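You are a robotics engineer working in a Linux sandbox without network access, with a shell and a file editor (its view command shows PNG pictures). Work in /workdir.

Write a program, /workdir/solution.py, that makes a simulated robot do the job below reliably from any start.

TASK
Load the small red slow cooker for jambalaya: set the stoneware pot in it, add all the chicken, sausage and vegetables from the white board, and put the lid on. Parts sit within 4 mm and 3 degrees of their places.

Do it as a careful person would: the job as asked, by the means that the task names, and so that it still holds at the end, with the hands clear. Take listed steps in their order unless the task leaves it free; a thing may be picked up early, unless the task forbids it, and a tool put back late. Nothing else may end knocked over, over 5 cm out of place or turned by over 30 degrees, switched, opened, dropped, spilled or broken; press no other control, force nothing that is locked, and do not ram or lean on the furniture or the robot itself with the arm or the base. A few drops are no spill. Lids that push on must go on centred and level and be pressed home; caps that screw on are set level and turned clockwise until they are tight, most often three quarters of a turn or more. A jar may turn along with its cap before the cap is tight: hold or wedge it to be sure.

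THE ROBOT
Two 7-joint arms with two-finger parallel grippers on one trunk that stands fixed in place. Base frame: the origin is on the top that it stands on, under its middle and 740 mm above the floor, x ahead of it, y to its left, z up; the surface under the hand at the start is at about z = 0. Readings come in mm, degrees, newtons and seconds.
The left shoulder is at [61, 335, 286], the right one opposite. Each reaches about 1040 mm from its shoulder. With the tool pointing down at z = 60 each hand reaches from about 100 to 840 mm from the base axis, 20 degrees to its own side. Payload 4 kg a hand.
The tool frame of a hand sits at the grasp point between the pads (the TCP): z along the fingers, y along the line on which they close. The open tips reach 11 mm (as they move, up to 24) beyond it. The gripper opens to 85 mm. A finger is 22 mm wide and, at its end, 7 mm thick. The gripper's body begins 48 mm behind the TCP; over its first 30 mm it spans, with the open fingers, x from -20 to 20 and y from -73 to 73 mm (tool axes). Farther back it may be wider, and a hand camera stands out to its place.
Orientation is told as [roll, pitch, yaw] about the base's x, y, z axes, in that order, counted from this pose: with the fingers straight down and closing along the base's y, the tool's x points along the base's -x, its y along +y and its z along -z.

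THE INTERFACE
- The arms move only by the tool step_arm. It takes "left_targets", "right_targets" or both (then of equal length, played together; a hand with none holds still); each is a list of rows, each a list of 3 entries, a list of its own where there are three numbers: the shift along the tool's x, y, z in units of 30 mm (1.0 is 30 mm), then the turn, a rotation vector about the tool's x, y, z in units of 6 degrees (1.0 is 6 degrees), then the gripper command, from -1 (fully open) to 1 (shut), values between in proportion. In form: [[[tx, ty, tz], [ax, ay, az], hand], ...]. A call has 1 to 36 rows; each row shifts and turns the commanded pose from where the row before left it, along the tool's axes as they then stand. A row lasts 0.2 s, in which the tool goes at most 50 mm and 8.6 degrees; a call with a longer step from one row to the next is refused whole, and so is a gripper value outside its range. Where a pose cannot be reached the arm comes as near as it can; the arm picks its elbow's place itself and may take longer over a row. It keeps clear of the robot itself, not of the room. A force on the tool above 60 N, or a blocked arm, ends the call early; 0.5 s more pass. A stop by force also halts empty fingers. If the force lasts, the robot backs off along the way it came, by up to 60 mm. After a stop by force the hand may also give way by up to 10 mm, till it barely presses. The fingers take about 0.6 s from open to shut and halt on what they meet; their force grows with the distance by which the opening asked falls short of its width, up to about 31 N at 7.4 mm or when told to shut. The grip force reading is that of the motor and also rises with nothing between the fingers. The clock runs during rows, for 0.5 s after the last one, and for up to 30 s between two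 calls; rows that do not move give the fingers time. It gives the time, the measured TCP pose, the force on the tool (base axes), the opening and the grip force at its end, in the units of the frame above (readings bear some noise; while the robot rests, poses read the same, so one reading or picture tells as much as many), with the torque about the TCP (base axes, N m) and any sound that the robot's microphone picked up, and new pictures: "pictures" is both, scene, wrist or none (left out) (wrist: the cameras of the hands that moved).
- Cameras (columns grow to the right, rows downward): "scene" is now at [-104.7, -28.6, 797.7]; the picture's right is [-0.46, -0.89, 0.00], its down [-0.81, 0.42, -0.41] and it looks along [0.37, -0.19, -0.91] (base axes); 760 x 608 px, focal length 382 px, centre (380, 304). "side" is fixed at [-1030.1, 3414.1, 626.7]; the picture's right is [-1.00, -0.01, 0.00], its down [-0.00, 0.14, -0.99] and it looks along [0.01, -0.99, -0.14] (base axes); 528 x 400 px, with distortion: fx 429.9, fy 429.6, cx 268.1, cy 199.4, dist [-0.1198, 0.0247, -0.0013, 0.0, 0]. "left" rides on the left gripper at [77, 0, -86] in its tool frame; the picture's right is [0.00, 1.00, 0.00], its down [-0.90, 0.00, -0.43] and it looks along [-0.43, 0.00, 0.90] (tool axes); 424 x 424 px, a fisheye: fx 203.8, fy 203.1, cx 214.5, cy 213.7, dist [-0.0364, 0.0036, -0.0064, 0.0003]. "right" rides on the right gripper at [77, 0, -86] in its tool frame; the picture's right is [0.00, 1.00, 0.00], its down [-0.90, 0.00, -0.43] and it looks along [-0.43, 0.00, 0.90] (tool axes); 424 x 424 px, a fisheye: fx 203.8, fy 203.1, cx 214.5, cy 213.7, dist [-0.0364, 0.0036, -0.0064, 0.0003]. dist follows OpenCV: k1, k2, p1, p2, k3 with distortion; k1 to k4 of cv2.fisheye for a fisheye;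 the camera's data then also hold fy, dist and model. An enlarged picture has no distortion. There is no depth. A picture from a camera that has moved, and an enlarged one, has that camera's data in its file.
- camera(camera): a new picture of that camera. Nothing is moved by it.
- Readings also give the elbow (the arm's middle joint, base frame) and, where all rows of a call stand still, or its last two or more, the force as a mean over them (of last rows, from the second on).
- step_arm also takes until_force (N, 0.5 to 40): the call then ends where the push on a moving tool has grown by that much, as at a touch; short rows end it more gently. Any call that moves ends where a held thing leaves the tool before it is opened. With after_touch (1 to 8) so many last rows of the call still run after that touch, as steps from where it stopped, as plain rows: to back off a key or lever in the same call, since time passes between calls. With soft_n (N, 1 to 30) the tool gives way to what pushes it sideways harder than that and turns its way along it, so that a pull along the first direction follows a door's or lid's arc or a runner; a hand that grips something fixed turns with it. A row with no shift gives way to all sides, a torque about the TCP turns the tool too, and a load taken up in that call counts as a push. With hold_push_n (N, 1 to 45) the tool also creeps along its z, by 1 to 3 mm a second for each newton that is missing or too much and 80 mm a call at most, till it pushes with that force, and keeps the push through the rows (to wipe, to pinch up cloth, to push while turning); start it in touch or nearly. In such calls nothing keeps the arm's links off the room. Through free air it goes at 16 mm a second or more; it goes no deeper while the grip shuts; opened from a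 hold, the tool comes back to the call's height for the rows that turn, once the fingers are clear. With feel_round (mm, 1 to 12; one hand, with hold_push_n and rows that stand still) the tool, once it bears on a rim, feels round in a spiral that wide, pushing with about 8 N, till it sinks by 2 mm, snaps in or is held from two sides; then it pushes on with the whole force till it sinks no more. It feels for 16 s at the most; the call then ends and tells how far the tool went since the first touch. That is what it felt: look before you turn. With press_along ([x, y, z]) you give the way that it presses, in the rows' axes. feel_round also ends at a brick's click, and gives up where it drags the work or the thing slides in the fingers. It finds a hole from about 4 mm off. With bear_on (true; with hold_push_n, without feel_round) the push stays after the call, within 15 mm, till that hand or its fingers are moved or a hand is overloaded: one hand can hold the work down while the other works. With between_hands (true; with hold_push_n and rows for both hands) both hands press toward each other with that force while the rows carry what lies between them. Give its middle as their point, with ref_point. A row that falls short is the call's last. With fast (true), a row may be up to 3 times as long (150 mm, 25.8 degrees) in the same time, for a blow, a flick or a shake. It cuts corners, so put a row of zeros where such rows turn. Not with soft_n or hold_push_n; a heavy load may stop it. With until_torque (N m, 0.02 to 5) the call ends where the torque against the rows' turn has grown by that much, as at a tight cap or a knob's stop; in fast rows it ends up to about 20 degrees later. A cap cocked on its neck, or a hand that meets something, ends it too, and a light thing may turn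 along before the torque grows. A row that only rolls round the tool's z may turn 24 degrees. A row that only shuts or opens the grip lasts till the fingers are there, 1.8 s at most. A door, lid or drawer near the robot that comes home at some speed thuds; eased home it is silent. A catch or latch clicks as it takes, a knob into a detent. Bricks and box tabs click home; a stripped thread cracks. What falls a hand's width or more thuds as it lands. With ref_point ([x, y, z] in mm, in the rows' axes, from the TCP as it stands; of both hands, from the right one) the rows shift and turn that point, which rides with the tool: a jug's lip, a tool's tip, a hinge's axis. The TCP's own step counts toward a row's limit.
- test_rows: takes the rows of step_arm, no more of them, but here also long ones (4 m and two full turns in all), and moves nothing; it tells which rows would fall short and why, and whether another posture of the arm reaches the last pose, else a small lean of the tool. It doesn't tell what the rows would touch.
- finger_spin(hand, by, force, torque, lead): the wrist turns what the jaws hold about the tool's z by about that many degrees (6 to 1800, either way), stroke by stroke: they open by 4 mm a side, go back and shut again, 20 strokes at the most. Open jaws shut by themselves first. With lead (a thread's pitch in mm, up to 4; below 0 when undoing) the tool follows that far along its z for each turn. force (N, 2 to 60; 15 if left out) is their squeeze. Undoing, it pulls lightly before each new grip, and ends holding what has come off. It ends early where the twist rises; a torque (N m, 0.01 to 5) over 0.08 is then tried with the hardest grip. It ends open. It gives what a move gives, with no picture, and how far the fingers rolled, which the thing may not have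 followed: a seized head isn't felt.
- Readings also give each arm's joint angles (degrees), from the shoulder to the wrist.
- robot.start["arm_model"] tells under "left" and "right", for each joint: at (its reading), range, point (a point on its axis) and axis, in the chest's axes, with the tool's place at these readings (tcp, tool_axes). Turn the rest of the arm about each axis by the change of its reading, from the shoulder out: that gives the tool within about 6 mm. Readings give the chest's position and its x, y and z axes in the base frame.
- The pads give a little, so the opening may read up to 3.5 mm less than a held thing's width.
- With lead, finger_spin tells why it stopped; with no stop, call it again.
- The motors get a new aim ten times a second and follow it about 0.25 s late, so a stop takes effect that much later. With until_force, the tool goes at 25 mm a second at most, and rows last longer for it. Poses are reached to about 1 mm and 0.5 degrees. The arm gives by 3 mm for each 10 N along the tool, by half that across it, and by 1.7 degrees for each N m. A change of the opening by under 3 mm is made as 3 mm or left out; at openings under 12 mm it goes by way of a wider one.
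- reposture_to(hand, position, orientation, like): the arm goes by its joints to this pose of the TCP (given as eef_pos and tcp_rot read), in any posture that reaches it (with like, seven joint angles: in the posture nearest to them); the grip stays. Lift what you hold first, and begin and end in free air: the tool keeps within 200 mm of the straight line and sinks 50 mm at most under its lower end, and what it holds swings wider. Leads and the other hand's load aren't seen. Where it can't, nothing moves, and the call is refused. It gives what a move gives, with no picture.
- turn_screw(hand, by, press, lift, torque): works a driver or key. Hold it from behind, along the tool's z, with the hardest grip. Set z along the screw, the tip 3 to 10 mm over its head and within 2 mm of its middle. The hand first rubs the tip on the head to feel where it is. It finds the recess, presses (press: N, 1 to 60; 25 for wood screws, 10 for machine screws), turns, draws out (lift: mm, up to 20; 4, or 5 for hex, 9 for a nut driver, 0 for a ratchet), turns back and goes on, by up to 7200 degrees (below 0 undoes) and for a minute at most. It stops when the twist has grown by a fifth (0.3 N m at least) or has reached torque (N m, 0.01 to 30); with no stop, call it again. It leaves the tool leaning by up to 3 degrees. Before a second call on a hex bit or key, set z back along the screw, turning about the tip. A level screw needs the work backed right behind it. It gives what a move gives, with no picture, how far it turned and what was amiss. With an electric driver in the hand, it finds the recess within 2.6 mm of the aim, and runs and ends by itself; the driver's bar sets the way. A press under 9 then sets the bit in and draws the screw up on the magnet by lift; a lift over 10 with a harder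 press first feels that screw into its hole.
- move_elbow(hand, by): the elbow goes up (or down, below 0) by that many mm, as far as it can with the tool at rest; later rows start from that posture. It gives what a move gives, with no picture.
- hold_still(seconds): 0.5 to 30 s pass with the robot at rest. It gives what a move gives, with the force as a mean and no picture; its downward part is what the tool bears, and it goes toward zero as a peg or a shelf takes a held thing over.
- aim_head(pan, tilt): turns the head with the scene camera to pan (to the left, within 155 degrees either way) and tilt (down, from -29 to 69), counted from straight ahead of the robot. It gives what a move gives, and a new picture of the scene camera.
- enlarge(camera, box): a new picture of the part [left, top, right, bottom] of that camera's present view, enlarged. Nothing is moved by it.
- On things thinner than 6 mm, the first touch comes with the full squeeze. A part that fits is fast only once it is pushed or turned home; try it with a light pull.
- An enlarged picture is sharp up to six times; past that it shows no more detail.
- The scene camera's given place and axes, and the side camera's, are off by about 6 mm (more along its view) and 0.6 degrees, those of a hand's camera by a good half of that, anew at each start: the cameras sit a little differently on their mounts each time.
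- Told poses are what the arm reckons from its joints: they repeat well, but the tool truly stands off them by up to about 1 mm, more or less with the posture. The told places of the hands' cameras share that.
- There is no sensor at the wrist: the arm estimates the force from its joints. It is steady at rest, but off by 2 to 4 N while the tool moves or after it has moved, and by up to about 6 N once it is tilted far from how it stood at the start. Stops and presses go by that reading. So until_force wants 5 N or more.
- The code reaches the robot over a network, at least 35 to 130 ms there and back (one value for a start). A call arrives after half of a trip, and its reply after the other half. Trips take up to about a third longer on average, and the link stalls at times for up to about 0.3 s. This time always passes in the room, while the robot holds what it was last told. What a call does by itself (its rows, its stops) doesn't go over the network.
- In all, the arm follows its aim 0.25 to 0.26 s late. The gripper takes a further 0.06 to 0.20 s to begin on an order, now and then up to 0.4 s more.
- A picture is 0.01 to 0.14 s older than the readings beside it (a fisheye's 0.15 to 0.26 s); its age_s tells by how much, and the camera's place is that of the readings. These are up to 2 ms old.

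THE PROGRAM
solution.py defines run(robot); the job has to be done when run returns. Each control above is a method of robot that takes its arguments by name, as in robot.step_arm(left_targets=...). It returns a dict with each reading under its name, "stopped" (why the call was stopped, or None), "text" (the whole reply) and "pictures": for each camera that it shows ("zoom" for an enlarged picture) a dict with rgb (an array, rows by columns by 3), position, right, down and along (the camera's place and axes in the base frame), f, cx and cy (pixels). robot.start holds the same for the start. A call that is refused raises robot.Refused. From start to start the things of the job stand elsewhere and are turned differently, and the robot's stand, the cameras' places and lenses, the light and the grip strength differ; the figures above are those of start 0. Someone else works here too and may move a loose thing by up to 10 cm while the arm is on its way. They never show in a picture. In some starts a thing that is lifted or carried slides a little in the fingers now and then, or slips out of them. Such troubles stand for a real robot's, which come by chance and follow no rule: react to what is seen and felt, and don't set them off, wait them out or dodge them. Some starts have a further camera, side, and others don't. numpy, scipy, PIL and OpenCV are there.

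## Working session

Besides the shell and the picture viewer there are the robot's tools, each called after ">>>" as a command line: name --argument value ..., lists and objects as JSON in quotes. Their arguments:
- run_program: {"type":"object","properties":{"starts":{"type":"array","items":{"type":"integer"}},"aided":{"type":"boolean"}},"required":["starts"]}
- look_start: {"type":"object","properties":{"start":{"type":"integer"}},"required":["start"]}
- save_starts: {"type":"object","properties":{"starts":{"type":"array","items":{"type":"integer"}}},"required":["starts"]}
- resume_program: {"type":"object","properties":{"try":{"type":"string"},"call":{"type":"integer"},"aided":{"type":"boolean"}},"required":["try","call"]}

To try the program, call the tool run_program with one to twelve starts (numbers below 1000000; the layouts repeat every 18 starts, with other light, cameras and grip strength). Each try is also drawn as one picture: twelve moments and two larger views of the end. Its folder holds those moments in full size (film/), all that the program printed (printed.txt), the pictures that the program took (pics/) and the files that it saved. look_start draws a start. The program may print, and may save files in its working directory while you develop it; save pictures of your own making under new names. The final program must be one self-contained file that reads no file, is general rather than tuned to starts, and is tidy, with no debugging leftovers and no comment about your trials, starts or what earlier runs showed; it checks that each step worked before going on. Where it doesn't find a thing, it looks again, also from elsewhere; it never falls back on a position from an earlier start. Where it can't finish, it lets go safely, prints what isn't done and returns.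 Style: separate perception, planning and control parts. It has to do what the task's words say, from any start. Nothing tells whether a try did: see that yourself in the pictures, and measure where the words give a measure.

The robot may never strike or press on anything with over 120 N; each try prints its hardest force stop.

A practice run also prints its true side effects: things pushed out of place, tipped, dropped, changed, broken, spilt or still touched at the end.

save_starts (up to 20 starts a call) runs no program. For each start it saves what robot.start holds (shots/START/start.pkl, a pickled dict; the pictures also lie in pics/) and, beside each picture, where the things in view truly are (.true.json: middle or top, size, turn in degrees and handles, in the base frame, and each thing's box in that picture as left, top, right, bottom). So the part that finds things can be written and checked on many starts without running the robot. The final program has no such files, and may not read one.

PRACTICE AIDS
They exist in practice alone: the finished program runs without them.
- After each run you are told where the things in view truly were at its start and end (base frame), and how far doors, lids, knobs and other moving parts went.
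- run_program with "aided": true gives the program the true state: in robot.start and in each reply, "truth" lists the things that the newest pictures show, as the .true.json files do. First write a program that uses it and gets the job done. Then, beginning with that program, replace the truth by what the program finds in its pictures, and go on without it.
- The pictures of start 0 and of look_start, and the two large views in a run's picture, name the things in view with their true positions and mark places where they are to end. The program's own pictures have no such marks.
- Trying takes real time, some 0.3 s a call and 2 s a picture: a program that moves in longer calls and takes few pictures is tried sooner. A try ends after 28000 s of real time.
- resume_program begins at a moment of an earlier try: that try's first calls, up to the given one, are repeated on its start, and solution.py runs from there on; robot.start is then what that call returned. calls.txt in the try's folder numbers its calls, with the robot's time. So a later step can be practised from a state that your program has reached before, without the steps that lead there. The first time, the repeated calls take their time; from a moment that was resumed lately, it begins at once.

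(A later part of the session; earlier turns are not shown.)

```bash
cd /workdir && cat src/4_task.py
```

```text
# ---------------------------------------------------------------------------
# The job
# ---------------------------------------------------------------------------

ALL_YAWS = range(0, 360, 30)


class Worker:
    """Both arms and what is known of the scene: gets the hands about, and finds and measures things."""

    def __init__(self, robot):
        self.link = Link(robot)
        self.arms = [Arm(self.link, side) for side in SIDES]
        self.overviews = [View(robot.start["pictures"][arm.side], arm.camera) for arm in self.arms]
        self.scene = Scene(find_walls(self.overviews))
        self.parked, self.calibrated = set(), set()
        self.main, self.surveys = self.arms[1], []

    def other(self, arm):
        return self.arms[1 - self.arms.index(arm)]

    @staticmethod
    def yaws_across(arm, place):
        """Yaws of a hand at this place from which the wrist can make half a turn."""
        return bearing(place - arm.kin.shoulder) + np.arange(60, 121, 15)

    def fixtures(self):
        return Obstacles(self.scene, [arm.kin.column() for arm in self.arms])

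    def planner(self, arm, without=None, balls=(), opening=None):
        other = self.other(arm)
        body = np.vstack([other.kin.column()] + [part[0] for part in other.kin.balls(other.q[None], other.opening)])
        obstacles = Obstacles(self.scene, [body + Kinematics.GUARD, *balls], without)
        return Planner(arm.kin, obstacles, opening or arm.opening)

    def plan_to(self, arm, poses, costs=0.0, safe=SAFE_HEIGHT):
        routes = [[pose] for pose in poses]
        return self.planner(arm).choose(arm.q, routes, costs + np.zeros(len(poses)), wanted=30.0, safe=safe)

    def begin(self, arm, plan):
        """Brings the hand to the first pose of a plan."""
        if plan is None:
            raise Failure("there is no free way for the arm")
        self.parked.discard(arm)
        arm.sync()
        trouble = arm.approach(plan)
        if trouble or plan.score<3: show(arm,f'  begin path {len(plan.path)} score {plan.score:.1f} {trouble}')  #D
        if trouble:
            raise Failure(f"the {arm.side} arm was stopped ({trouble})")

    def park(self, arm):
        """Folds the arm up on its own side."""
        if arm not in self.parked:
            azimuths = np.sign(arm.kin.shoulder[1]) * np.arange(0, 91, 10.0)
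            poses = [Pose(at_height(arm.kin.shoulder + 290 * heading(a), 330), pointing_down(a + 180))
                     for a in azimuths]
            with contextlib.suppress(Failure):
                self.begin(arm, self.plan_to(arm, poses, -0.2 * np.abs(azimuths), safe=330))
                self.parked.add(arm)

    def look_at(self, arm, target, distance, yaws=ALL_YAWS, leans=(0, 12, 25), safe=SAFE_HEIGHT):
        """A view of the target from as nearly straight above as can be; None if the arm can't get there."""
        self.park(self.other(arm))
        fixtures, plans = self.fixtures(), []
        for lean in leans:
            poses = [pose for pose in look_poses(target, distance, lean, yaws)
                     if not lean or fixtures.in_sight(pose.p + pose.R @ CAMERA_AT, target + 10 * UP)]
            plan = poses and self.plan_to(arm, poses, 0.4 * lean, safe)
            plans += [plan] if plan else []
            if plan and plan.score > 8 - 0.4 * lean:
                break
        try:
            self.begin(arm, max(plans, key=lambda plan: plan.score, default=None))
        except Failure:
            return None
        return arm.look()

    def survey(self):
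        """Looks the whole table over, from other places each time, and lists what is there."""
        scene, views = self.scene, []
        shift = (0, -110, 60, -50)[len(self.surveys) % 4]
        xs, y = [170 + 0.4 * shift, 420 + 0.4 * shift], 330.0 + shift
        while True:
            for x in xs:
                view = self.look_at(self.arms[int(y < -60)], np.array([x, y, 0]), 470, leans=(0,), safe=330)
                views += [view] if view else []
            scene.walls = find_walls(self.overviews + views)
            last = scene.walls[1] + 180
            if y < last + 60:
                break
            xs, y = xs[::-1], max(y - 230, last)
        self.surveys.append(views)
        self.overviews += views
        scene.leaflets = find_leaflets(self.overviews, scene.walls[0])
        scene.find_vessels(views)
        if scene.cooker:
            pieces = [piece for view in views for piece in self.sightings(view, Grid.around(view.eye, 360, 2.0))]
            scene.food = []
            scene.note(sorted((p for p in pieces if p.slant < 36), key=lambda p: -p.slant))
        report(self)  #D

    def sightings(self, view, grid):
        fixtures = self.fixtures()
        return [piece for piece in find_pieces(view, grid, self.scene.cooker)
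                if fixtures.in_the_open(piece.centre) and fixtures.in_sight(view.eye, piece.centre)]

    def look_round(self, arm, yaw):
        """Traces the cooker's rim from above its middle, from two sides and from above again, turned round."""
        top, circles = self.scene.cooker.centre + COOKER_RIM.z * UP, []
        across, aside = self.yaws_across(arm, top), 110 * heading(yaw)
        stations = ((0, 225, across), (aside, 285, ALL_YAWS), (-aside, 285, ALL_YAWS), (0, 225, across + 180))
        for shift, distance, yaws in stations:
            view = self.look_at(arm, top + shift, distance, yaws, leans=(0,))
            circle = view and find_circle(view, COOKER_RIM, near=top)
            if circle:
                top = circle.centre
                circles.append(circle)
        return circles

    def measure_cooker(self, arm):
        """Places the cooker and its handles, and calibrates the arm's camera on it."""
        cooker = self.scene.cooker
        guess = rough_yaw(self.surveys[-1], cooker.centre, COOKER_RIM, COOKER_HANDLES)
        for yaw in (guess, guess + 90):
            circles = self.look_round(arm, yaw)
            foot = calibrate(arm.camera, circles, COOKER_RIM, cooker.centre) if len(circles) > 1 else None
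            if foot is None:
                raise Failure("the views of the cooker don't agree")
            self.calibrated.add(arm)
            cooker.centre, cooker.yaw = foot, find_yaw([c.view for c in circles], foot, COOKER_RIM, COOKER_HANDLES)
            check(self,'cooker',cooker)  #D
            if cooker.yaw is not None:
                return
        raise Failure("the cooker's handles don't show")

    def measure_pot(self, arm):
        """Looks down at the pot, from farther off if it isn't seen at once."""
        for distance in (245, 330, 245):
            known = self.scene.pot
            view = self.look_at(arm, known.centre + POT_TOP * UP, distance)
            pot = view and find_pot(view, known.centre)
            if pot:
                self.scene.place_pot(pot)
                check(self,'pot',pot)  #D
                if level_distance(pot.centre, known.centre) < 25 and pot.yaw is not None:
                    return
        raise Failure("the pot is not seen")

    def persist(self, step, tries):
        """Runs step(number of the try); after a failure it looks the table over and starts anew."""
        for number in range(tries - 1):
            try:
                return step(number)
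            except Failure:
                print('FAILED',step.__name__,sys.exc_info()[1])  #D
                self.survey()
        return step(tries - 1)


class PotSetting:
    """Sets the pot into the cooker, centred and with its lugs over the cooker's handles."""

    def __init__(self, worker):
        self.worker, self.scene = worker, worker.scene

    def put_in(self, tries):
        if not (self.scene.cooker and self.scene.pot):
            raise Failure("the cooker or the pot is not found")
        arm = min(self.worker.arms, key=lambda arm: level_distance(arm.kin.shoulder, self.scene.pot.centre))
        if not self.scene.pot_is_in:
            self.worker.main = arm
            self.worker.measure_cooker(arm)
            self.worker.measure_pot(arm)
            self.carry(arm, recheck=tries < 3)
        self.worker.measure_pot(self.worker.main)

    def carry(self, arm, recheck):
        pot, cooker = self.scene.pot, self.scene.cooker
        arm.grip(50)
        plan = self.worker.planner(arm, without=pot).choose(arm.q, *pot_routes(pot, cooker), fingers=False)
        self.worker.begin(arm, plan)
        before, grip, *aloft, lowest = plan.route[:9]
        print('pot plan',round(plan.score,1),'aside',round(wrap(bearing(grip.p-pot.centre)-pot.yaw,180)))  #D
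        if recheck and not stands_there(arm.look(), POT_RIM, pot):
            raise Failure("the pot is not where it was seen")
        if arm.feel(grip, speed=25) > 3 or not 15 < arm.grip(0, 4) < 25:
            arm.let_go(50, before)
            raise Failure("the pot's rim is not gripped")
        show(arm,f'pot grip {arm.reading("grasp_force")}')  #D
        passed, trouble = [], None
        while aloft and not trouble:
            passed.append(aloft.pop(0))
            trouble = arm.move(passed[-1], speed=60, spin=18)
            print('   carry',arm.width,arm.reading('force'))  #D
            if not trouble and not 15 < arm.width < 25:
                trouble = "the pot sags in the fingers"
        show(arm,'pot over')  #D
        if not trouble and recheck and not stands_there(arm.look(), COOKER_RIM, cooker):
            trouble = "the cooker is not where it was seen"
        if not trouble and arm.feel(lowest.shifted(-12 * UP), slack=22, force=8) > 22:
            trouble = "the pot doesn't go into the cooker"
        if not arm.holds:
            arm.let_go(50, backed(arm.aim, 80))
            raise Failure("the pot has slipped from the fingers")
        if trouble:
            arm.move(*passed[::-1], speed=60, spin=18)
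            arm.feel(grip.shifted(-3 * UP), slack=12)
            arm.let_go(50, backed(arm.aim, 90))
            raise Failure(trouble)
        tilted, opened, leaned, clear, away = pot_release(Pose(arm.aim.p, lowest.R))
        arm.move(tilted, speed=10, spin=4, rest=2)
        arm.move(opened, speed=10, opening=34, rest=2)
        arm.move(leaned, clear, speed=8, spin=5)
        arm.move(away, speed=60)
        self.scene.pot = Vessel(cooker.centre + POT_SEAT * UP, cooker.yaw)

    def is_true(self, tolerance):
        pot, cooker = self.scene.pot, self.scene.cooker
        print('align',round(level_distance(pot.centre, cooker.centre),1),round(wrap(pot.yaw - cooker.yaw, 180),1))  #D
        return (level_distance(pot.centre, cooker.centre) < 2.0 * tolerance
                and abs(wrap(pot.yaw - cooker.yaw, 180)) < 1.3 * tolerance)

    def align(self):
        """Slides the seated pot by a lug till it sits true."""
        if self.scene.cooker.yaw is None:
            raise Failure("the cooker's handles are hidden under the pot")
        arm = self.worker.main
        for tolerance in (1.0, 1.0, 1.0, 1.3, 1.3):
            if self.is_true(tolerance):
                return
            arm.grip(66)
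            routes = lug_routes(self.scene.pot, self.scene.cooker)
            plan = self.worker.planner(arm, without=self.scene.pot).choose(arm.q, *routes, fingers=False)
            self.worker.begin(arm, plan)
            _, pinch, *slide, _ = plan.route
            if arm.feel(pinch) < 3 and 36 < arm.grip(0, 3) < 50:
                arm.move(*slide, speed=12, spin=6, rest=2)
            arm.let_go(66, backed(arm.aim, 60))
            self.worker.measure_pot(arm)
        if not self.is_true(1.8):
            raise Failure("the pot doesn't stay true in the cooker")


class FoodAdding:
    """Brings the food into the pot, piece by piece in the recipe's order."""

    TRIES = 6

    def __init__(self, worker):
        self.worker, self.scene = worker, worker.scene
        self.added, self.tried, self.grips = [], [], []

    def add_all(self):
        for kind, count in RECIPE.items():
            self.add_listed([kind])
            for _ in range(2):
                if self.added.count(kind) < count:
                    self.worker.survey()
                    self.add_listed([kind])
        for _ in range(3):
            count = len(self.added)
            self.worker.survey()
            self.add_listed(list(RECIPE))
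            if len(self.added) == count:
                break
        if len(self.added) < sum(RECIPE.values()) and self.scene.food:
            raise Failure("a piece of food can't be picked up")

    def tries_at(self, piece):
        return sum(level_distance(piece.centre, place) < 25 for place in self.tried)

    def add_listed(self, kinds):
        while len(self.tried) < 10 * self.TRIES:
            pieces = [p for p in self.scene.food if p.kind in kinds and self.tries_at(p) < self.TRIES]
            if not pieces:
                return
            piece = min(pieces, key=lambda p: (kinds.index(p.kind), p.centre[1]))
            tries = self.tries_at(piece)
            self.tried.append(piece.centre)
            with contextlib.suppress(Failure):
                self.add(piece, kinds, tries)

    def add(self, piece, kinds, tries):
        arm = self.arm_for(piece)
        if tries >= 4:
            arm = self.worker.other(arm)
        print('piece',piece.kind,piece.centre,arm.side,'tries',tries,'t',arm.link.latest['time_s'])  #D
        if arm not in self.worker.calibrated:
            self.calibrate_on(arm, piece)
        piece = self.inspect(arm, piece, tries)
        if piece is None or piece.kind not in kinds:
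            print('  not confirmed',piece and piece.kind)  #D
            return
        route = self.pick(arm, piece, tries)
        try:
            self.drop(arm)
            self.added.append(piece.kind)
        finally:
            if arm.holds:
                self.put_back(arm, piece, route)

    def arm_for(self, piece):
        """The arm that set the pot, unless the other one has clearly more room at the piece."""
        grips = [route[1] for route in piece_routes(piece, (0, -25, 25), (0,))[0]]
        drops = [Pose(self.scene.pot.centre + 90 * UP, pointing_down(yaw)) for yaw in ALL_YAWS]

        def room(arm):
            postures = arm.kin.postures(grips, rolls=(-30, 0, 30))[0]
            if not len(postures) or not len(arm.kin.postures(drops)[0]):
                return -np.inf
            obstacles = Obstacles(self.scene, [self.worker.other(arm).kin.column() + Kinematics.GUARD])
            return Planner(arm.kin, obstacles, 50).room(postures).max()

        return max(self.worker.arms, key=lambda arm: min(room(arm), 20) + 6 * (arm is self.worker.main))

    def calibrate_on(self, arm, piece):
        """Centres the arm's camera by two looks at a piece, if the arm can take them."""
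        across, seen = self.worker.yaws_across(arm, piece.centre), []
        for yaws in (across, across + 180):
            view = self.worker.look_at(arm, piece.centre, 220, yaws, leans=(0,))
            near = self.worker.sightings(view, Grid.around(piece.centre, 70, 1.25)) if view else []
            seen += [p for p in near if level_distance(p.centre, piece.centre) < 18][:1]
        if len(seen) == 2 and level_distance(seen[0].centre, seen[1].centre) < 18:
            centre_camera(arm.camera, *seen)
            self.worker.calibrated.add(arm)

    def inspect(self, arm, piece, tries):
        """Looks closely at a listed piece and renews the list around it. Returns its new sighting, or None."""
        yaws = [yaw + 135 * tries for yaw in range(-90, 91, 30)] if tries else ALL_YAWS
        view = self.worker.look_at(arm, piece.centre, 220, yaws)
        if view is None:
            raise Failure("the piece can't be looked at")
        seen = self.worker.sightings(view, Grid.around(piece.centre, 170, 1.25))
        seen.sort(key=lambda p: -level_distance(p.centre, piece.centre))
        self.scene.food.remove(piece)
        self.scene.note([p for p in seen if level_distance(p.centre, piece.centre) < 135])
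        return seen[-1] if seen and level_distance(seen[-1].centre, piece.centre) < 20 else None

    def plan_pick(self, arm, piece):
        """The best way to take the piece, upright if there is room, and its width there. Grips that failed are shunned."""
        neighbours = [np.array([(*p.centre, FOOD_R)]) for p in self.scene.food if p is not piece]
        planner, choices = self.worker.planner(arm, balls=neighbours), []
        shunned = [bearing(grip.R[:, 1]) - 90 for grip in self.grips if level_distance(grip.p, piece.centre) < 25]
        for pitches, rolls in (((0,), (0,)), ((-24, -12, 12, 24), (0,)), ((-42, -30, 0, 30, 42), (-10, 0, 10))):
            routes, costs, widths = piece_routes(piece, pitches, rolls, shunned)
            plan = planner.choose(arm.q, routes, costs, wanted=12.0)
            choices += [(plan, widths[plan.index])] if plan else []
            if plan and plan.score > 4:
                break
        if not choices:
            raise Failure("there is no free way to the piece")
        return max(choices, key=lambda choice: choice[0].score)

    def pick(self, arm, piece, tries):
        arm.grip(50)
        plan, width = self.plan_pick(arm, piece)
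        before, grip, lifted, away = plan.route
        self.grips.append(grip)
        self.worker.begin(arm, plan)
        print('  grasp',piece.centre,'slant',round(piece.slant),'score',round(plan.score,1),'width',round(width),'tcp',grip.p,'lean',round(np.degrees(np.arccos(min(1,-grip.R[2,2])))));check(self.worker,'piece',piece)  #D
        if tries < 2:
            seen = find_pieces(arm.look(), Grid.around(piece.centre, 70, 1.25), self.scene.cooker)
            if not any(level_distance(p.centre, piece.centre) < 14 for p in seen):
                raise Failure("the piece is not where it was seen")
        opening = max(width + 18, arm.opening)
        arm.move(backed(grip, 36), speed=100, opening=opening)
        short = arm.feel(grip, speed=25, force=6)
        if short > 8:
            arm.move(before, speed=80)
            raise Failure("the fingers don't get down beside the piece")
        if short > 0.1:
            arm.move(arm.aim.shifted(3 * UP), speed=20)  # the tips come forward as they close
        if not arm.pinch(width):
            arm.let_go(opening, before)
            raise Failure("the piece is not gripped")
        arm.move(lifted, away, speed=80)
        if not arm.holds:
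            raise Failure("the piece has slipped from the fingers")
        self.scene.food.remove(piece)
        return plan.route

    def hover(self, arm):
        """Carries the piece over the middle of the pot. Returns the view from there."""
        for recheck in (True, False):
            pot = self.scene.pot
            poses = [Pose(at_height(pot.centre, SAFE_HEIGHT + 30), pointing_down(yaw)) for yaw in ALL_YAWS]
            self.worker.begin(arm, self.worker.plan_to(arm, poses))
            view = arm.look()
            if not recheck or stands_there(view, POT_RIM, pot):
                return view
            self.worker.measure_pot(arm)

    def drop(self, arm):
        contents = find_contents(self.hover(arm), self.scene.pot)
        opening = arm.width + 12
        routes = drop_routes(self.scene.pot, contents)
        plan = self.worker.planner(arm, opening=opening).choose(arm.q, *routes, wanted=10.0)
        self.worker.begin(arm, plan)
        above, low = plan.route
        arm.move(backed(low, 25), speed=120)
        arm.feel(low, slack=25, speed=25, force=5)
        print('  drop',low.p-self.scene.pot.centre,'score',round(plan.score,1),'contents',len(contents),'w',arm.width,arm.reading('grasp_force'))  #D
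        held = arm.holds
        arm.let_go(opening, above)
        if not held:
            raise Failure("the piece has slipped from the fingers")

    def put_back(self, arm, piece, route):
        before, grip, lifted, away = route
        self.worker.begin(arm, self.worker.planner(arm).choose(arm.q, [[away, lifted]], [0.0]))
        arm.move(lifted, grip.shifted(2 * UP), speed=60)
        arm.let_go(arm.width + 12, before)
        self.scene.note([piece])


class LidClosing:
    """Lays the lid into the pot's recess."""

    def __init__(self, worker):
        self.worker, self.scene = worker, worker.scene

    def put_on(self, tries):
        if not self.scene.lid:
            raise Failure("the lid is not found")
        arm = self.worker.main
        self.worker.measure_pot(arm)
        self.measure(arm)
        self.carry(arm, recheck=tries < 3)
        view = self.measure(arm)
        pot = trace_circle(view, POT_RIM, self.scene.pot.centre)
        print('lid on',pot and self.scene.lid.centre-pot.centre)  #D
        if not pot or level_distance(pot.centre, self.scene.lid.centre) > 3.8:
            raise Failure("the lid is not in the middle of the pot")

    def measure(self, arm):
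        """Looks down at the lid, on the table or on the pot. Returns the view."""
        known = self.scene.lid.centre
        view = self.worker.look_at(arm, known, 240)
        circle = view and (trace_circle(view, LID_BAND, known) if known[2] > POT_SEAT else find_lid(view, known))
        if not circle or circle.share < 0.3:
            raise Failure("the lid is not seen")
        self.scene.lid = Vessel(at_height(circle.centre, known[2]))
        check(self.worker,'lid',self.scene.lid)  #D
        return view

    def carry(self, arm, recheck):
        lid, pot = self.scene.lid, self.scene.pot
        arm.grip(55)
        plan = self.worker.planner(arm, without=lid).choose(arm.q, *lid_routes(lid, pot))
        self.worker.begin(arm, plan)
        before, grip, aloft, over, seated = plan.route
        if recheck and not stands_there(arm.look(), LID_BAND if lid.centre[2] > POT_SEAT else LID_RIM, lid):
            raise Failure("the lid is not where it was seen")
        arm.move(backed(grip, 25), speed=100)
        if arm.feel(grip) > 4 or not 24 < arm.grip(0, 3) < 33:
            arm.let_go(55, before)
            raise Failure("the lid's knob is not gripped")
        trouble = arm.move(aloft, over, speed=90, spin=20)
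        place = pot.centre + POT_LEDGE * UP
        if not trouble:
            band = trace_circle(arm.look(), LID_BAND, place + over.p - seated.p, reach=10)
            print('  in hand',band and (band.centre-place,band.share,band.radius))  #D
            if band and band.share > 0.3 and level_distance(band.centre, place) < 10:
                seated = seated.shifted((place - band.centre) * [1, 1, 0])
            arm.move(Pose(at_height(seated.p, over.p[2]), seated.R), speed=20)
            if arm.feel(seated.shifted(-5 * UP), slack=9, speed=12, force=6) > 9.5:
                trouble = "the lid doesn't sink into the pot"
        if not arm.holds:
            arm.let_go(55, backed(arm.aim, 40))
            raise Failure("the lid has slipped from the fingers")
        if trouble:
            arm.move(Pose(at_height(arm.aim.p, aloft.p[2]), arm.aim.R), aloft, speed=90, spin=20)
            arm.feel(grip.shifted(-3 * UP), slack=12, speed=25)
            arm.let_go(55, before)
            raise Failure(trouble)
        arm.let_go(55, backed(seated, 60))
        self.scene.lid = Vessel(place)


def run(robot):
    worker = Worker(robot)
    pot, food, lid = PotSetting(worker), FoodAdding(worker), LidClosing(worker)
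    undone = ["setting the pot in", "adding the food", "putting the lid on"]
    try:
        worker.survey()
        worker.persist(pot.put_in, 5)
        try:
            pot.align()
            undone.remove("setting the pot in")
        except Failure as failure:
            print(f"The pot may not sit true, as {failure}.")
        food.add_all()
        undone.remove("adding the food")
        missing = sum(RECIPE.values()) - len(food.added)
        if missing > 0:
            print(f"{missing} piece(s) of the recipe were not seen going in, and none is left on the table.")
        worker.persist(lid.put_on, 5)
        undone.remove("putting the lid on")
    except (Failure, robot.Refused) as failure:
        print(f"Stopped, as {failure}.")
    for arm in worker.arms:
        worker.park(arm)
    print(f"Not done: {', '.join(undone)}." if undone else "The cooker is loaded.")
    print('end',worker.link.latest['time_s'],food.added)  #D
```

```bash
cd /workdir && cat exp0.py exp.py dbg.py lg.sh ed.py; ls runs | tail -20; for d in runs/032*; do echo $d; ls $d; done
```

```text
def potline(link,tag=''):
    r=link.call('camera',camera='right');T=truth(r,'stoneware')
    if not T: r=link.call('camera',camera='scene');T=truth(r,'stoneware')
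    t=T[0] if T else None;C=truth(r,'slow cooker')
    print('      pot',tag,t and (t['centre'],t['yaw'],'tilt',t['tilt'],[h[2] for h in t['handles']]),C and C[0]['centre']);return t
def mk(robot):
    link=Link(robot)
    robot.start.setdefault('chest axes',np.eye(3).tolist())
    return link,Arm(link,'right')
def sh(a,tag=''):
    r=a.link.latest;h=a.side
    print(tag,r['time_s'],r[h+'_eef_pos'],r[h+'_tcp_rot'],'F',r[h+'_force'],'w',r[h+'_gripper_width'],r[h+'_grasp_force'])
def run(robot):
    w=Worker(robot);link=w.link;a=w.arms[1];w.park(w.arms[0]);rng=np.random.default_rng()
    w.scene.cooker=Vessel(np.array([343,-252,0.]),90)
    for name,p,z,yaw in (('tomato',(492,76),0,-117),('tomato',(453,135),0,8),('celery',(464,189),0,45),('celery',(263,81),8,-60)):
        p=np.array([*p,0.]);y=wrap(yaw+rng.choice([0,90]),180)
        top=Pose(at_height(p,200),pointing_down(y))
        w.begin(a,w.plan_to(a,[top,Pose(top.p,pointing_down(y+180))]));g=Pose(at_height(top.p,26.4+z),a.aim.R)
        a.move(backed(g,40),g,speed=80,opening=50)
        for n in range(8):
            a.move(Pose(g.p,turn(UP,rng.uniform(-10,10))@g.R))
            print(name);ok=a.pinch(rng.uniform(27,30));a.move(a.aim.shifted(8*UP),a.aim,speed=40,rest=2);print('  ->',ok,a.width,a.reading('grasp_force'));a.grip(50)
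        a.let_go(50,backed(g,170))
np.set_printoptions(precision=1,suppress=True,linewidth=200,legacy='1.25')
STD=('time_s','left_','right_','chest','head pan','stops so')
def extra(r): return ' | '.join(l for l in r['text'].split('\n') if not l.startswith(STD) and 'joints allow' not in l)
def show(a,tag=''):
    r=a.link.latest;h=a.side
    print(tag,h[0],r['time_s'],r[h+'_eef_pos'],r[h+'_tcp_rot'],'err',np.round(a.aim.gap(a.pose),1),'F',r[h+'_force'],'M',r[h+'_moment'],'w',r[h+'_gripper_width'],'q',np.round(r[h+'_joint angles']).astype(int))
def truth(r,name):
    t=r.get('truth',[]);t=t['things'] if isinstance(t,dict) else t
    return [a for a in t if name in a['name'] and 'size' in a]
def watch(link,control,reply):
    link.n=getattr(link,'n',0)+1
    if reply.get("pictures"): link.seen=reply;link.pics=getattr(link,"pics",[])+[link.n]
    x=extra(reply) if control!='camera' else ''
    if x and 'as much as was asked' not in x: print('    !',link.n,control,x[:260])
def check(job,what,v):
    r=job.link.seen;n={'cooker':'slow cooker','pot':'stoneware','lid':'small glass','piece':''}[what]
    T=truth(r,n);out=f'  {what} {v.centre} {getattr(v,"yaw",None) and round(v.yaw,1)}'
    if T:
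        t=min(T,key=lambda t:level_distance(t['centre'],v.centre));c=np.array(t['centre'],float)
        if what=='cooker': c=c+8*heading(t['yaw']-90)
        out+=f" TRUE {t['name']} err {(v.centre-c)[:2]} z {t['foot_top_z']} yaw {t['yaw']} tilt {t['tilt']}"
        if getattr(v,'yaw',None) is not None: out+=f" yawerr {wrap(v.yaw-t['yaw'],180):.1f}"
    if T or what!='piece': print(out)
def report(job):
    s=job.scene;print('SURVEY t',job.link.latest['time_s'],s.walls,'leaf',[np.r_[a[:2],b[:2]].round() for a,b in s.leaflets],*[(n,getattr(s,n) and getattr(s,n).centre) for n in('cooker','pot','lid')])
    print('   ',len(s.food),*[f'{p.kind}({p.centre[0]:.0f},{p.centre[1]:.0f})' for p in sorted(s.food,key=lambda p:p.kind)])
import builtins
def print(*a,**k):
    with open('log.txt','a') as f: builtins.print(*a,file=f,**k)
import sys
_add=FoodAdding.add
def _logged(self,*a):
    try: _add(self,*a)
    except Failure as f: print('FAILED piece',f);raise
FoodAdding.add=_logged
#!/bin/sh
# lg.sh run-prefix: the notable lines of each log
for d in /workdir/runs/$1_*; do echo "== $(basename $d)"; grep -h "${2:-FAILED\|  !\|not confirmed\|Stopped\|Not done\|may not\|not seen going\|^end\|begin path}" $d/log.txt | cut -c1-${W:-170}; done
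def sub(f,a,b):
    p='/workdir/src/'+f;s=open(p).read();assert s.count(a)==1,(f,a,s.count(a));open(p,'w').write(s.replace(a,b))
H,P,L,C,T='0_head.py','1_perception.py','2_plan.py','3_control.py','4_task.py'
024_start9
025_start1
025_start11
025_start12
025_start13
025_start14
025_start15
025_start3
026_start14
027_start14
028_start14
029_start14
029_start32
029_start50
029_start68
030_start14
030_start50
031_start14
032_start14
032_start50
runs/032_start14
calls.txt
film
film.png
log.txt
pics
printed.txt
solution.py
runs/032_start50
calls.txt
film
film.png
log.txt
pics
printed.txt
solution.py
```

```bash
cd /workdir && cat src/2_plan.py
```

```text
# ---------------------------------------------------------------------------
# Planning
# ---------------------------------------------------------------------------

def tip_reach(opening):
    """How far the finger tips stand beyond the TCP."""
    return 24.0 - 57.0 + np.sqrt(57.0 ** 2 - (opening / 2 - 6.2) ** 2)


def hand_balls(opening):
    """Balls (x, y, z, radius) in the tool frame: the fingers, and the rest of the hand."""
    half, tip = opening / 2, tip_reach(opening)
    fingers = [(x, s * (half + out), tip - back, r)
               for s in (-1, 1) for x in (-6.5, 6.5)
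               for out, back, r in ((3.5, 4.5, 4.5), (4, 14, 5), (5, 25, 6), (7, 36, 7.5))]
    body = [(0, s * y, z, r) for s in (-1, 1)
            for y, z, r in ((half + 17, tip - 52, 15), (38 + 0.42 * half, -58, 18), (50, -78, 19))]
    body += [(0, 0, -72, 26), (0, 0, -102, 38), (0, 0, -135, 42), (78, 0, -97, 21), (52, 0, -103, 13)]
    body += [(58, y, -150, 22) for y in (-28, 0, 28)] + [(-44, -7, -94, 14), (-44, 7, -94, 14), (-44, 0, -112, 16)]
    return np.array(fingers, float), np.array(body, float)


def spin_z(angles):
    c, s, o = np.cos(angles), np.sin(angles), np.zeros_like(angles)
    return np.stack([c, -s, o, s, c, o, o, o, o + 1], -1).reshape(-1, 3, 3)


def spin_y(angles):
    c, s, o = np.cos(angles), np.sin(angles), np.zeros_like(angles)
    return np.stack([c, o, s, o, o + 1, o, -s, o, c], -1).reshape(-1, 3, 3)


class Kinematics:
    """One arm's geometry. All methods work on many postures at once."""

    # Inside these joint ranges the arm follows rows with the least joint motion.
    LOW = np.array([-150.0, -105, -150, 14, -150, -106, -150])
    HIGH = np.array([150.0, 105, 150, 139, 150, 106, 150])
    LINK_R = 46.0
    # Space that the robot keeps between its two arms, as an addition to a ball.
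    GUARD = np.array([0.0, 0.0, 0.0, 24.0])

    def __init__(self, start, side):
        model = start["arm_model"][side]
        chest, origin = np.array(start["chest axes"]).T, np.array(start["chest position"])
        self.at = np.array(model["at"])
        self.points = np.array(model["point"]) @ chest.T + origin
        self.axes = unit(np.array(model["axis"]) @ chest.T)
        self.tcp = chest @ np.array(model["tcp"]) + origin
        self.tool = Rotation.from_matrix(chest @ np.array(model["tool_axes"]).T).as_matrix()
        self.skew = np.array([np.cross(np.eye(3), a) for a in self.axes])
        tcp, tool, points, axes = (v[0] for v in self.forward(np.zeros((1, 7))))
        self.shoulder = at_height(points[0], points[1, 2])
        self.upper, self.fore = points[3, 2] - points[1, 2], points[5, 2] - points[3, 2]
        self.hand = tcp[2] - points[5, 2]
        across = unit(axes[1] * [1, 1, 0])
        self.frame = np.stack([np.cross(across, UP), across, UP], 1)
        self.signs = np.sign([a @ (across if i % 2 else UP) for i, a in enumerate(axes)])
        self.tool_at_zero = self.frame.T @ tool

    def forward(self, q):
        """TCP, tool axes, and a point and the axis of each joint."""
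        angle = np.radians(q - self.at)[:, :, None, None]
        spins = np.eye(3) + np.sin(angle) * self.skew + (1 - np.cos(angle)) * (self.skew @ self.skew)
        R, t = np.tile(np.eye(3), (len(q), 1, 1)), np.zeros((len(q), 3))
        points, axes = [], []
        for i in range(7):
            points.append(R @ self.points[i] + t)
            axes.append(R @ self.axes[i])
            R = R @ spins[:, i]
            t = points[-1] - R @ self.points[i]
        return R @ self.tcp + t, R @ self.tool, np.stack(points, 1), np.stack(axes, 1)

    def pose(self, q):
        p, R, _, _ = self.forward(q[None])
        return Pose(p[0], R[0])

    def settle(self, q, p, R, rounds):
        """Least joint motion from q to the poses; also tells which were reached."""
        for _ in range(rounds + 1):
            now, axes_now, points, axes = self.forward(q)
            error = np.concatenate([(p - now) / 1000, np.cross(axes_now, R, axis=1).sum(2) / 2], 1)
            J = np.concatenate([np.cross(axes, now[:, None] - points) / 1000, axes], 2)
            gain = np.linalg.solve(J.transpose(0, 2, 1) @ J + 1e-5 * np.eye(6), error[..., None])
            q = q + np.clip(np.degrees(J @ gain)[..., 0], -20, 20)
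        return q, np.abs(error).max(1) < 2e-3

    def within(self, q):
        return np.all((q >= self.LOW) & (q <= self.HIGH), -1)

    def postures(self, poses, rolls=(-50, -25, 0, 25, 50)):
        """Elbow-up postures for the poses, and for each the index of its pose."""
        index = np.repeat(np.arange(len(poses)), len(rolls))
        p, R = np.array([a.p for a in poses])[index], np.array([a.R for a in poses])[index]
        wrist = (p - self.hand * R[:, :, 2] - self.shoulder) @ self.frame
        bend = ((wrist ** 2).sum(1) - self.upper ** 2 - self.fore ** 2) / (2 * self.upper * self.fore)
        t4 = np.arccos(np.clip(bend, -1, 1)) * self.signs[3]
        t3 = np.radians(np.tile(rolls, len(poses)).astype(float))
        lower = np.stack([np.sin(t4) * np.cos(t3), np.sin(t4) * np.sin(t3), np.cos(t4)], 1) * self.fore
        out = np.hypot(wrist[:, 0], wrist[:, 1]) * self.signs[3]
        skew = np.arcsin(np.clip(lower[:, 1] / out, -1, 1))
        t1 = np.arctan2(wrist[:, 1] / out, wrist[:, 0] / out) - skew
        t2 = np.arctan2(out * np.cos(skew), wrist[:, 2]) - np.arctan2(lower[:, 0], lower[:, 2] + self.upper)
        forearm = self.frame @ spin_z(t1) @ spin_y(t2) @ spin_z(t3) @ spin_y(t4)
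        W = forearm.transpose(0, 2, 1) @ R @ self.tool_at_zero.T
        s = self.signs[5]
        t6 = s * np.arccos(np.clip(W[:, 2, 2], -1, 1))
        t5, t7 = np.arctan2(s * W[:, 1, 2], s * W[:, 0, 2]), np.arctan2(s * W[:, 2, 1], -s * W[:, 2, 0])
        q = wrap(np.degrees(np.stack([t1, t2, t3, t4, t5, t6, t7], 1)) * self.signs)
        q, reached = self.settle(q, p, R, 3)
        good = reached & self.within(q)
        return q[good], index[good]

    def balls(self, q, opening):
        """Balls of the fingers, of the rest of the hand, and of the arm's links."""
        p, R, points, _ = self.forward(q)
        parts = []
        for local in hand_balls(opening):
            centres = p[:, None] + local[:, :3] @ R.transpose(0, 2, 1)
            parts.append(np.concatenate([centres, np.broadcast_to(local[:, 3:], (len(q), len(local), 1))], 2))
        chain = (points[:, 1], points[:, 3], points[:, 5], p - 175 * R[:, :, 2])
        links = [a + (b - a) * s for a, b, n in zip(chain, chain[1:], (8, 7, 3)) for s in np.arange(1, n + 1) / n]
        radii = np.full((len(q), len(links), 1), self.LINK_R)
        radii[:, (6, 7, 8, 14)] += 12
        return parts + [np.concatenate([np.stack(links, 1), radii], 2)]

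    def column(self):
        """Balls of the fixed part, from the table to the shoulder."""
        return np.array([(*self.shoulder[:2], z, 50.0) for z in np.linspace(20, self.shoulder[2], 7)])


def ring_distance(points, centre, inner, outer, top):
    """Distance of points to an upright tube that stands on the table."""
    r = np.hypot(points[..., 0] - centre[0], points[..., 1] - centre[1])
    side = np.maximum(r - outer, inner - r) if inner else r - outer
    above = points[..., 2] - top
    return np.hypot(np.maximum(side, 0), np.maximum(above, 0)) + np.minimum(np.maximum(side, above), 0)


def ball_distance(points, balls):
    flat = points.reshape(-1, 3)
    squares = (flat ** 2).sum(1)[:, None] - 2 * flat @ balls[:, :3].T + (balls[:, :3] ** 2).sum(1)
    return (np.sqrt(np.maximum(squares, 0)) - balls[:, 3]).min(1).reshape(points.shape[:-1])


MAST = np.array([(0, 0, 15, 54), (0, 0, 55, 48)]
                + [(x, y, 108, 24) for x in range(-100, 70, 20) for y in (-9, 9)]
                + [(-0.2 * z + 20, 0, z, 32) for z in range(130, 700, 35)] + [(-105, 0, 780, 90)], float)


def tab_balls(vessel, angle, radius, aside, z, size):
    """Balls for a pair of parts that stand out of a vessel, at an angle from its handles."""
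    yaw = vessel.yaw + angle
    return np.array([(*vessel.centre + r * heading(yaw) + s * heading(yaw + 90) + z * UP, size)
                     for r in (-radius, radius) for s in (-aside, 0, aside)])


class Obstacles:
    """What the arms must keep off, as simple solids: the scene without the thing to be handled, and further balls."""

    def __init__(self, scene, balls=(), without=None):
        (self.back_wall, self.side_wall), self.leaflets = scene.walls, scene.leaflets
        cooker, pot, lid = (None if thing is without else thing for thing in (scene.cooker, scene.pot, scene.lid))
        self.tubes, balls = [], [MAST, *balls]
        if cooker:
            self.tubes += [(cooker.centre, COOKER_WELL_R, COOKER_R, COOKER_TOP)]
            if cooker.yaw is not None:
                balls += [tab_balls(cooker, 0, 120, 20, 70, 15), tab_balls(cooker, 90, 114, 25, 50, 15)]
        if pot:
            self.tubes += [(pot.centre, POT_INNER_R - 2, POT_R, pot.centre[2] + POT_TOP)]
            if pot.yaw is not None:
                balls += [tab_balls(pot, 0, 116, 16, POT_TOP - 10, 11)]
        if lid:
            self.tubes += [(lid.centre, 0, r, lid.centre[2] + z)
                           for r, z in ((LID_R, 12), (0.7 * LID_R, LID_DOME), (KNOB_R, LID_TOP))]
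        self.balls = np.vstack(balls)

    def in_sight(self, eye, place):
        """Whether the line from a place to the eye is clear."""
        return self.distance(np.linspace(place, eye, 40)[:30]).min() > 0

    def in_the_open(self, place):
        """Whether a piece of food could lie at this place."""
        inside = any(level_distance(place, centre) < outer for centre, _, outer, _ in self.tubes)
        return not inside and place[0] > -40 and self.distance(place + [[0, 0, 0], [12, 0, 0]]).min() > 4

    def distance(self, points):
        x, y, z = np.moveaxis(points, -1, 0)
        nearest = np.minimum(self.back_wall - x, y - self.side_wall)
        slant = np.hypot(LEAFLET_TOP, LEAFLET_DEPTH)
        for a, b in self.leaflets:
            along = unit(b - a)
            s = (x - a[0]) * along[0] + (y - a[1]) * along[1]
            behind = (x - a[0]) * along[1] - (y - a[1]) * along[0]
            face = np.maximum((z * LEAFLET_DEPTH - behind * LEAFLET_TOP) / slant, z - LEAFLET_TOP)
            beside = np.maximum(-s, s - np.linalg.norm(b - a))
            nearest = np.minimum(nearest, np.maximum(face, beside))
        for tube in self.tubes:
            nearest = np.minimum(nearest, ring_distance(points, *tube))
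        return np.minimum(nearest, ball_distance(points, self.balls))


@dataclass
class Plan:
    """A chosen route. The hand rises to lead[0], then crosses to lead[1], by the path's postures if there are any."""
    index: int
    lead: list
    path: list
    route: list
    score: float


class Planner:
    """Finds postures and paths for one arm among obstacles."""

    # Room that the links want more than the hand does.
    LINK_MARGIN = 12.0

    def __init__(self, kinematics, obstacles, opening):
        self.kin, self.obstacles, self.opening = kinematics, obstacles, opening

    def room(self, q, fingers=True):
        """Least free space around the arm in each posture."""
        tips, hand, links = self.kin.balls(q, self.opening)
        body = np.concatenate([hand, links + [0, 0, 0, self.LINK_MARGIN]], 1)
        free = np.minimum(self.obstacles.distance(body[..., :3]), body[..., 2] - 20) - body[..., 3]
        outer = np.concatenate([hand, links[:, -4:]], 1)
        own = ball_distance(outer[..., :3], self.kin.column()) - outer[..., 3] - self.LINK_MARGIN
        folded = np.linalg.norm(hand[:, :, None, :3] - links[:, None, :5, :3], axis=3).min(2) - hand[..., 3]
        least = np.min([free.min(1), own.min(1), folded.min(1) - self.kin.LINK_R - self.LINK_MARGIN], 0)
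        if fingers:
            least = np.minimum(least, (self.obstacles.distance(tips[..., :3]) - tips[..., 3]).min(1))
        return least

    def follow(self, q, routes, fingers=True):
        """Foresees how postures follow straight rows through their routes of poses.

        Returns the last postures and the least room on the way (-inf where out of reach).
        """
        least = self.room(q, fingers)
        p, R, _, _ = self.kin.forward(q)
        for poses in zip(*routes):
            shift = np.array([a.p for a in poses]) - p
            spin = Rotation.from_matrix(np.array([a.R for a in poses]) @ R.transpose(0, 2, 1)).as_rotvec()
            steps = int(np.ceil(max(np.linalg.norm(shift, axis=1).max() / 25,
                                    np.linalg.norm(spin, axis=1).max() / 0.12, 1)))
            part = Rotation.from_rotvec(spin / steps).as_matrix()
            least[np.linalg.norm(spin, axis=1) > np.radians(170)] = -np.inf  # half a turn may go either way
            for _ in range(steps):
                p, R = p + shift / steps, part @ R
                before = q
                q, reached = self.kin.settle(q, p, R, 2)
                sound = reached & self.kin.within(q) & (np.abs(q - before).max(1) < 18)
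                least = np.where(sound, np.minimum(least, self.room(q, fingers)), -np.inf)
        return q, least

    def sweep_room(self, a, b, lowest):
        """Least room on the straight joint path from a to b; the TCP has to stay above lowest."""
        q = np.linspace(a, b, int(np.abs(b - a).max() / 2.5) + 2)
        if self.kin.forward(q)[0][:, 2].min() < lowest:
            return -np.inf
        return self.room(q).min()

    def path(self, start, goal, wanted=20.0):
        """Postures that lead from start to goal by straight joint paths, or None."""
        ends = np.array([start, goal])
        needed = min(wanted, self.room(ends).min() - 3)
        lowest = min(self.kin.forward(ends)[0][:, 2].min() - 15, 120)

        def clear(a, b):
            return bool(self.sweep_room(a, b, lowest) >= needed)

        if clear(start, goal):
            return [goal]
        random = np.random.default_rng(0)
        for spread in (12, 25, 45):
            share = random.uniform(0, 1, (400, 1))
            vias = start + share * (goal - start) + random.normal(0, spread, (400, 7))
            vias = np.clip(vias, self.kin.LOW, self.kin.HIGH)
            vias = vias[(self.room(vias) > needed + 10) & (self.kin.forward(vias)[0][:, 2] > lowest + 30)]
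            vias = vias[np.argsort(np.linalg.norm(vias - start, axis=1) + np.linalg.norm(vias - goal, axis=1))][:60]
            firsts, lasts = [], []
            for via in vias:
                first, last = clear(start, via), clear(via, goal)
                if first and last:
                    return [via, goal]
                firsts += [via] * first
                lasts += [via] * last
            for a, b in itertools.product(firsts[:8], lasts[:8]):
                if clear(a, b):
                    return [a, b, goal]
        return None

    def rise(self, now, height):
        """The posture after going straight up toward a height, as far as there is reach and room."""
        here = self.kin.pose(now)
        lifts = max(height - here.p[2], 0) * np.linspace(1, 0.2, 5)
        q, room = self.follow(np.tile(now, (len(lifts), 1)), [[here.shifted(lift * UP)] for lift in lifts])
        free = np.flatnonzero(room >= min(self.room(now[None])[0] - 2, 3))
        return q[free[0]] if len(free) else now

    def choose(self, now, routes, costs, wanted=15.0, fingers=True, safe=SAFE_HEIGHT):
        """The best of some routes of poses, with the way to its first pose; None if all are blocked."""
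        raised = self.rise(now, safe)[None]
        top = self.kin.pose(raised[0])
        leads = [[top, first.shifted(UP * max(safe - first.p[2], 0))] for first, *_ in routes]
        q, index = self.kin.postures([lead[1] for lead in leads])
        straight, lead_room = self.follow(np.repeat(raised, len(routes), 0), [lead[1:] for lead in leads])
        direct = np.flatnonzero(lead_room >= min(wanted, self.room(raised)[0] - 1))
        q, index = np.vstack([straight[direct], q]), np.r_[direct, index]
        free = self.room(q) > 3
        q, index, by_rows = q[free], index[free], (np.arange(len(q)) < len(direct))[free]
        if not len(q):
            return None
        _, room = self.follow(q, [routes[i] for i in index], fingers)
        effort = np.abs(q - now).max(1) * np.where(by_rows, 0.02, 0.05) + 3 * ~by_rows + 0.02 * np.abs(q[:, 2])
        score = np.minimum(room, wanted) - effort - np.asarray(costs)[index]
        for j in [j for j in np.argsort(-score) if room[j] > 1][:5]:
            path = [] if by_rows[j] else self.path(raised[0], q[j])
            if path is not None:
                return Plan(index[j], leads[index[j]], path, routes[index[j]], score[j])
        return None


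def pointing_down(yaw):
    return turn(UP, yaw) @ TOOL_DOWN


def camera_pose(eye, R):
    """Tool pose with these axes that puts the hand camera at the eye."""
    return Pose(eye - R @ CAMERA_AT, R)


def look_poses(target, distance, lean, yaws):
    """Tool poses whose camera looks at the target from a distance, along lines that lean so far from upright."""
    tilts = [turn(heading(azimuth), lean) for azimuth in (range(0, 360, 45) if lean else [0])]
    return [camera_pose(target + distance * tilt @ UP, tilt @ pointing_down(yaw)) for tilt in tilts for yaw in yaws]


def backed(pose, distance):
    """The pose drawn back along the fingers."""
    return pose.shifted(-distance * pose.R[:, 2])


def rim_grip(centre, azimuth, flip, lean=25.0):
    """Tool pose that pinches the pot's rim with the outer finger tip far down on the wall, which keeps the pot level."""
    out, s, c = heading(azimuth), np.sin(np.radians(lean)), np.cos(np.radians(lean))
    along, across = -s * out - c * UP, c * out - s * UP
    flange = (POT_R - 0.6) * out + (POT_FLANGE + 0.6) * UP
    width = (flange - POT_INNER_R * out - POT_LEDGE * UP) @ across
    depth = (POT_R - 0.6 - POT_BODY_R) / (s - POT_TAPER * c)
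    tcp = flange + (depth - tip_reach(width)) * along - width / 2 * across
    y = across * flip
    return Pose(centre + tcp, np.stack([np.cross(y, along), y, along], 1))


def pot_release(pose):
    """Lowers the pot from where the outer finger meets the cooker.

    The far side is tilted down onto its seat, the fingers open, and the near side slides down the outer
    finger as that leans back and draws out.
    """
    out = -unit(pose.R[:, 2] * [1, 1, 0])
    side, axis = np.sign(pose.R[:, 1] @ out), np.cross(out, UP)
    tip = backed(pose, -tip_reach(20)).p + 9 * side * pose.R[:, 1]
    tilted = pose.turned(tip, turn(axis, 13.5)).shifted(3 * UP)
    opened = tilted.shifted(2 * UP - 7 * side * tilted.R[:, 1])
    leaned = opened.turned(tip + 5 * UP, turn(axis, -26))
    clear = leaned.shifted(26 * out)
    return [tilted, opened, leaned, clear, backed(clear, 55)]


def pot_routes(pot, cooker):
    """Ways to carry the pot: before the grip, the grip, just lifted, five poses aloft, in the cooker, the release."""
    routes, costs = [], []
    least = wrap(cooker.yaw - pot.yaw, 180)
    twists = (least, least - np.copysign(180, least))
    for aside, lug, flip, twist in itertools.product(range(30, 151, 8), (0, 180), (-1, 1), twists):
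        def held(share, z):
            place = pot.centre + share * (cooker.centre - pot.centre)
            return rim_grip(at_height(place, z), pot.yaw + lug + aside + share * twist, flip)
        grip, lowest = held(0, 0), held(1, POT_SEAT + 44)
        aloft = [held(share, COOKER_TOP + 32) for share in np.linspace(0, 1, 5)]
        routes.append([backed(grip, 90), grip, held(0, 30), *aloft, lowest, *pot_release(lowest)])
        costs.append(0.02 * abs(twist))
    return routes, costs


def lug_routes(pot, cooker):
    """Ways to pinch the seated pot across a lug and slide it toward its place: above, pinch, the slide, above."""
    twist = wrap(cooker.yaw - pot.yaw, 180)
    twist = np.clip(twist + np.clip(0.15 * twist, -0.6, 0.6), -40, 40)  # the fingers give a little
    shift = (cooker.centre - pot.centre) * [1, 1, 0]
    shares = np.linspace(0, 1, int(abs(twist) / 8) + 2)[1:]
    routes = []
    for yaw, flip in itertools.product((pot.yaw, pot.yaw + 180), (-90, 90)):
        middle = pot.centre + (POT_INNER_R + POT_LUG_R) / 2 * heading(yaw) + (POT_TOP + 5) * UP
        pinch = Pose(middle, pointing_down(yaw + flip))
        slide = [pinch.turned(pot.centre, turn(UP, share * twist)).shifted(share * shift) for share in shares]
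        routes.append([backed(pinch, 60), pinch, *slide, backed(slide[-1], 60)])
    return routes, np.zeros(len(routes))


def piece_routes(piece, pitches, rolls, shunned=()):
    """Ways to take a piece of food (before the grip, the grip, lifted, drawn back), with costs and widths.

    Grips across a narrow, steady width with the bare table under the fingers cost least; shunned yaws cost more.
    """
    yaws = np.arange(0, 180, 7.5)
    extents = piece.outline @ heading(yaws + 90)[:, :2].T
    widths, middles = np.ptp(extents, axis=0), (extents.max(0) + extents.min(0)) / 2
    unsteady = widths - ndimage.minimum_filter1d(widths, 11, mode="wrap")
    choices = []
    for yaw, width, middle, wobble in zip(yaws, widths, middles, unsteady):
        place = at_height(piece.centre + middle * heading(yaw + 90), BOARD_TOP)
        aside = np.linspace(width / 2 + 4, width / 2 + 20, 9)
        footprint = (place + np.linspace(-14, 14, 9)[:, None, None] * heading(yaw)
                     + np.r_[-aside, aside][:, None] * heading(yaw + 90))
        raised, taken = read_ground(piece.view, footprint)
        cost = 1.2 * wobble + 0.3 * width + 12 * min(raised, 0.5) + 60 * taken
        cost += 7 * sum(abs(wrap(yaw - other, 180)) < 25 for other in shunned)
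        choices.append((cost, yaw, at_height(place, BOARD_TOP if raised > 0.45 else 0), width))
    choices.sort(key=lambda choice: choice[0])
    routes, costs, across = [], [], []
    for cost, yaw, place, width in choices[:12]:
        for flip, pitch, roll in itertools.product((0, 180), pitches, rolls):
            R = turn(heading(yaw + 90), pitch) @ turn(heading(yaw), roll) @ pointing_down(yaw + flip)
            dip = 11 * abs(R[2, 0]) + (width / 2 + 18) * abs(R[2, 1])
            tips = place + 11 * R[:, 2] * [1, 1, 0] + (2.5 + dip) * UP
            grip = backed(Pose(tips, R), tip_reach(20))
            routes.append([backed(grip, 85), grip, grip.shifted(12 * UP), backed(grip.shifted(12 * UP), 85)])
            costs.append(cost - choices[0][0] + 0.12 * abs(pitch) + 0.4 * abs(roll))
            across.append(width)
    return routes, np.array(costs), across


def drop_routes(pot, contents):
    """Ways to let a piece go just over the pot's floor, or over the food where that is full: above, and in it."""
    spots = [pot.centre + r * heading(a) for r, step in ((50, 20), (25, 60), (0, 360)) for a in range(0, 360, step)]
    free = np.array([np.linalg.norm((contents - spot)[:, :2], axis=1).min(initial=26) for spot in spots])
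    routes, costs = [], []
    for i, yaw in itertools.product(np.argsort(-free, kind="stable")[:12], range(0, 360, 30)):
        low = Pose(spots[i] + (POT_FLOOR + 53 - free[i] + tip_reach(20)) * UP, pointing_down(yaw))
        routes.append([Pose(at_height(low.p, SAFE_HEIGHT), low.R), low])
        costs.append(-0.5 * free[i] - 0.08 * level_distance(spots[i], pot.centre))
    return routes, costs


def lid_routes(lid, pot):
    """Ways to carry the lid by its knob: before the grip, the grip, aloft, over the pot, on the pot."""
    routes, costs = [], []
    to_tcp = (LID_TOP - 15 + tip_reach(2 * KNOB_R)) * UP
    for yaw, twist in itertools.product(range(0, 360, 20), (-60, -30, 0, 30, 60)):
        grip = Pose(lid.centre + to_tcp, pointing_down(yaw))
        seated = Pose(pot.centre + POT_LEDGE * UP + to_tcp, pointing_down(yaw + twist))
        over = seated.shifted(26 * UP)
        routes.append([backed(grip, 85), grip, Pose(at_height(grip.p, over.p[2]), grip.R), over, seated])
        costs.append(0.04 * abs(twist))
    return routes, costs
```

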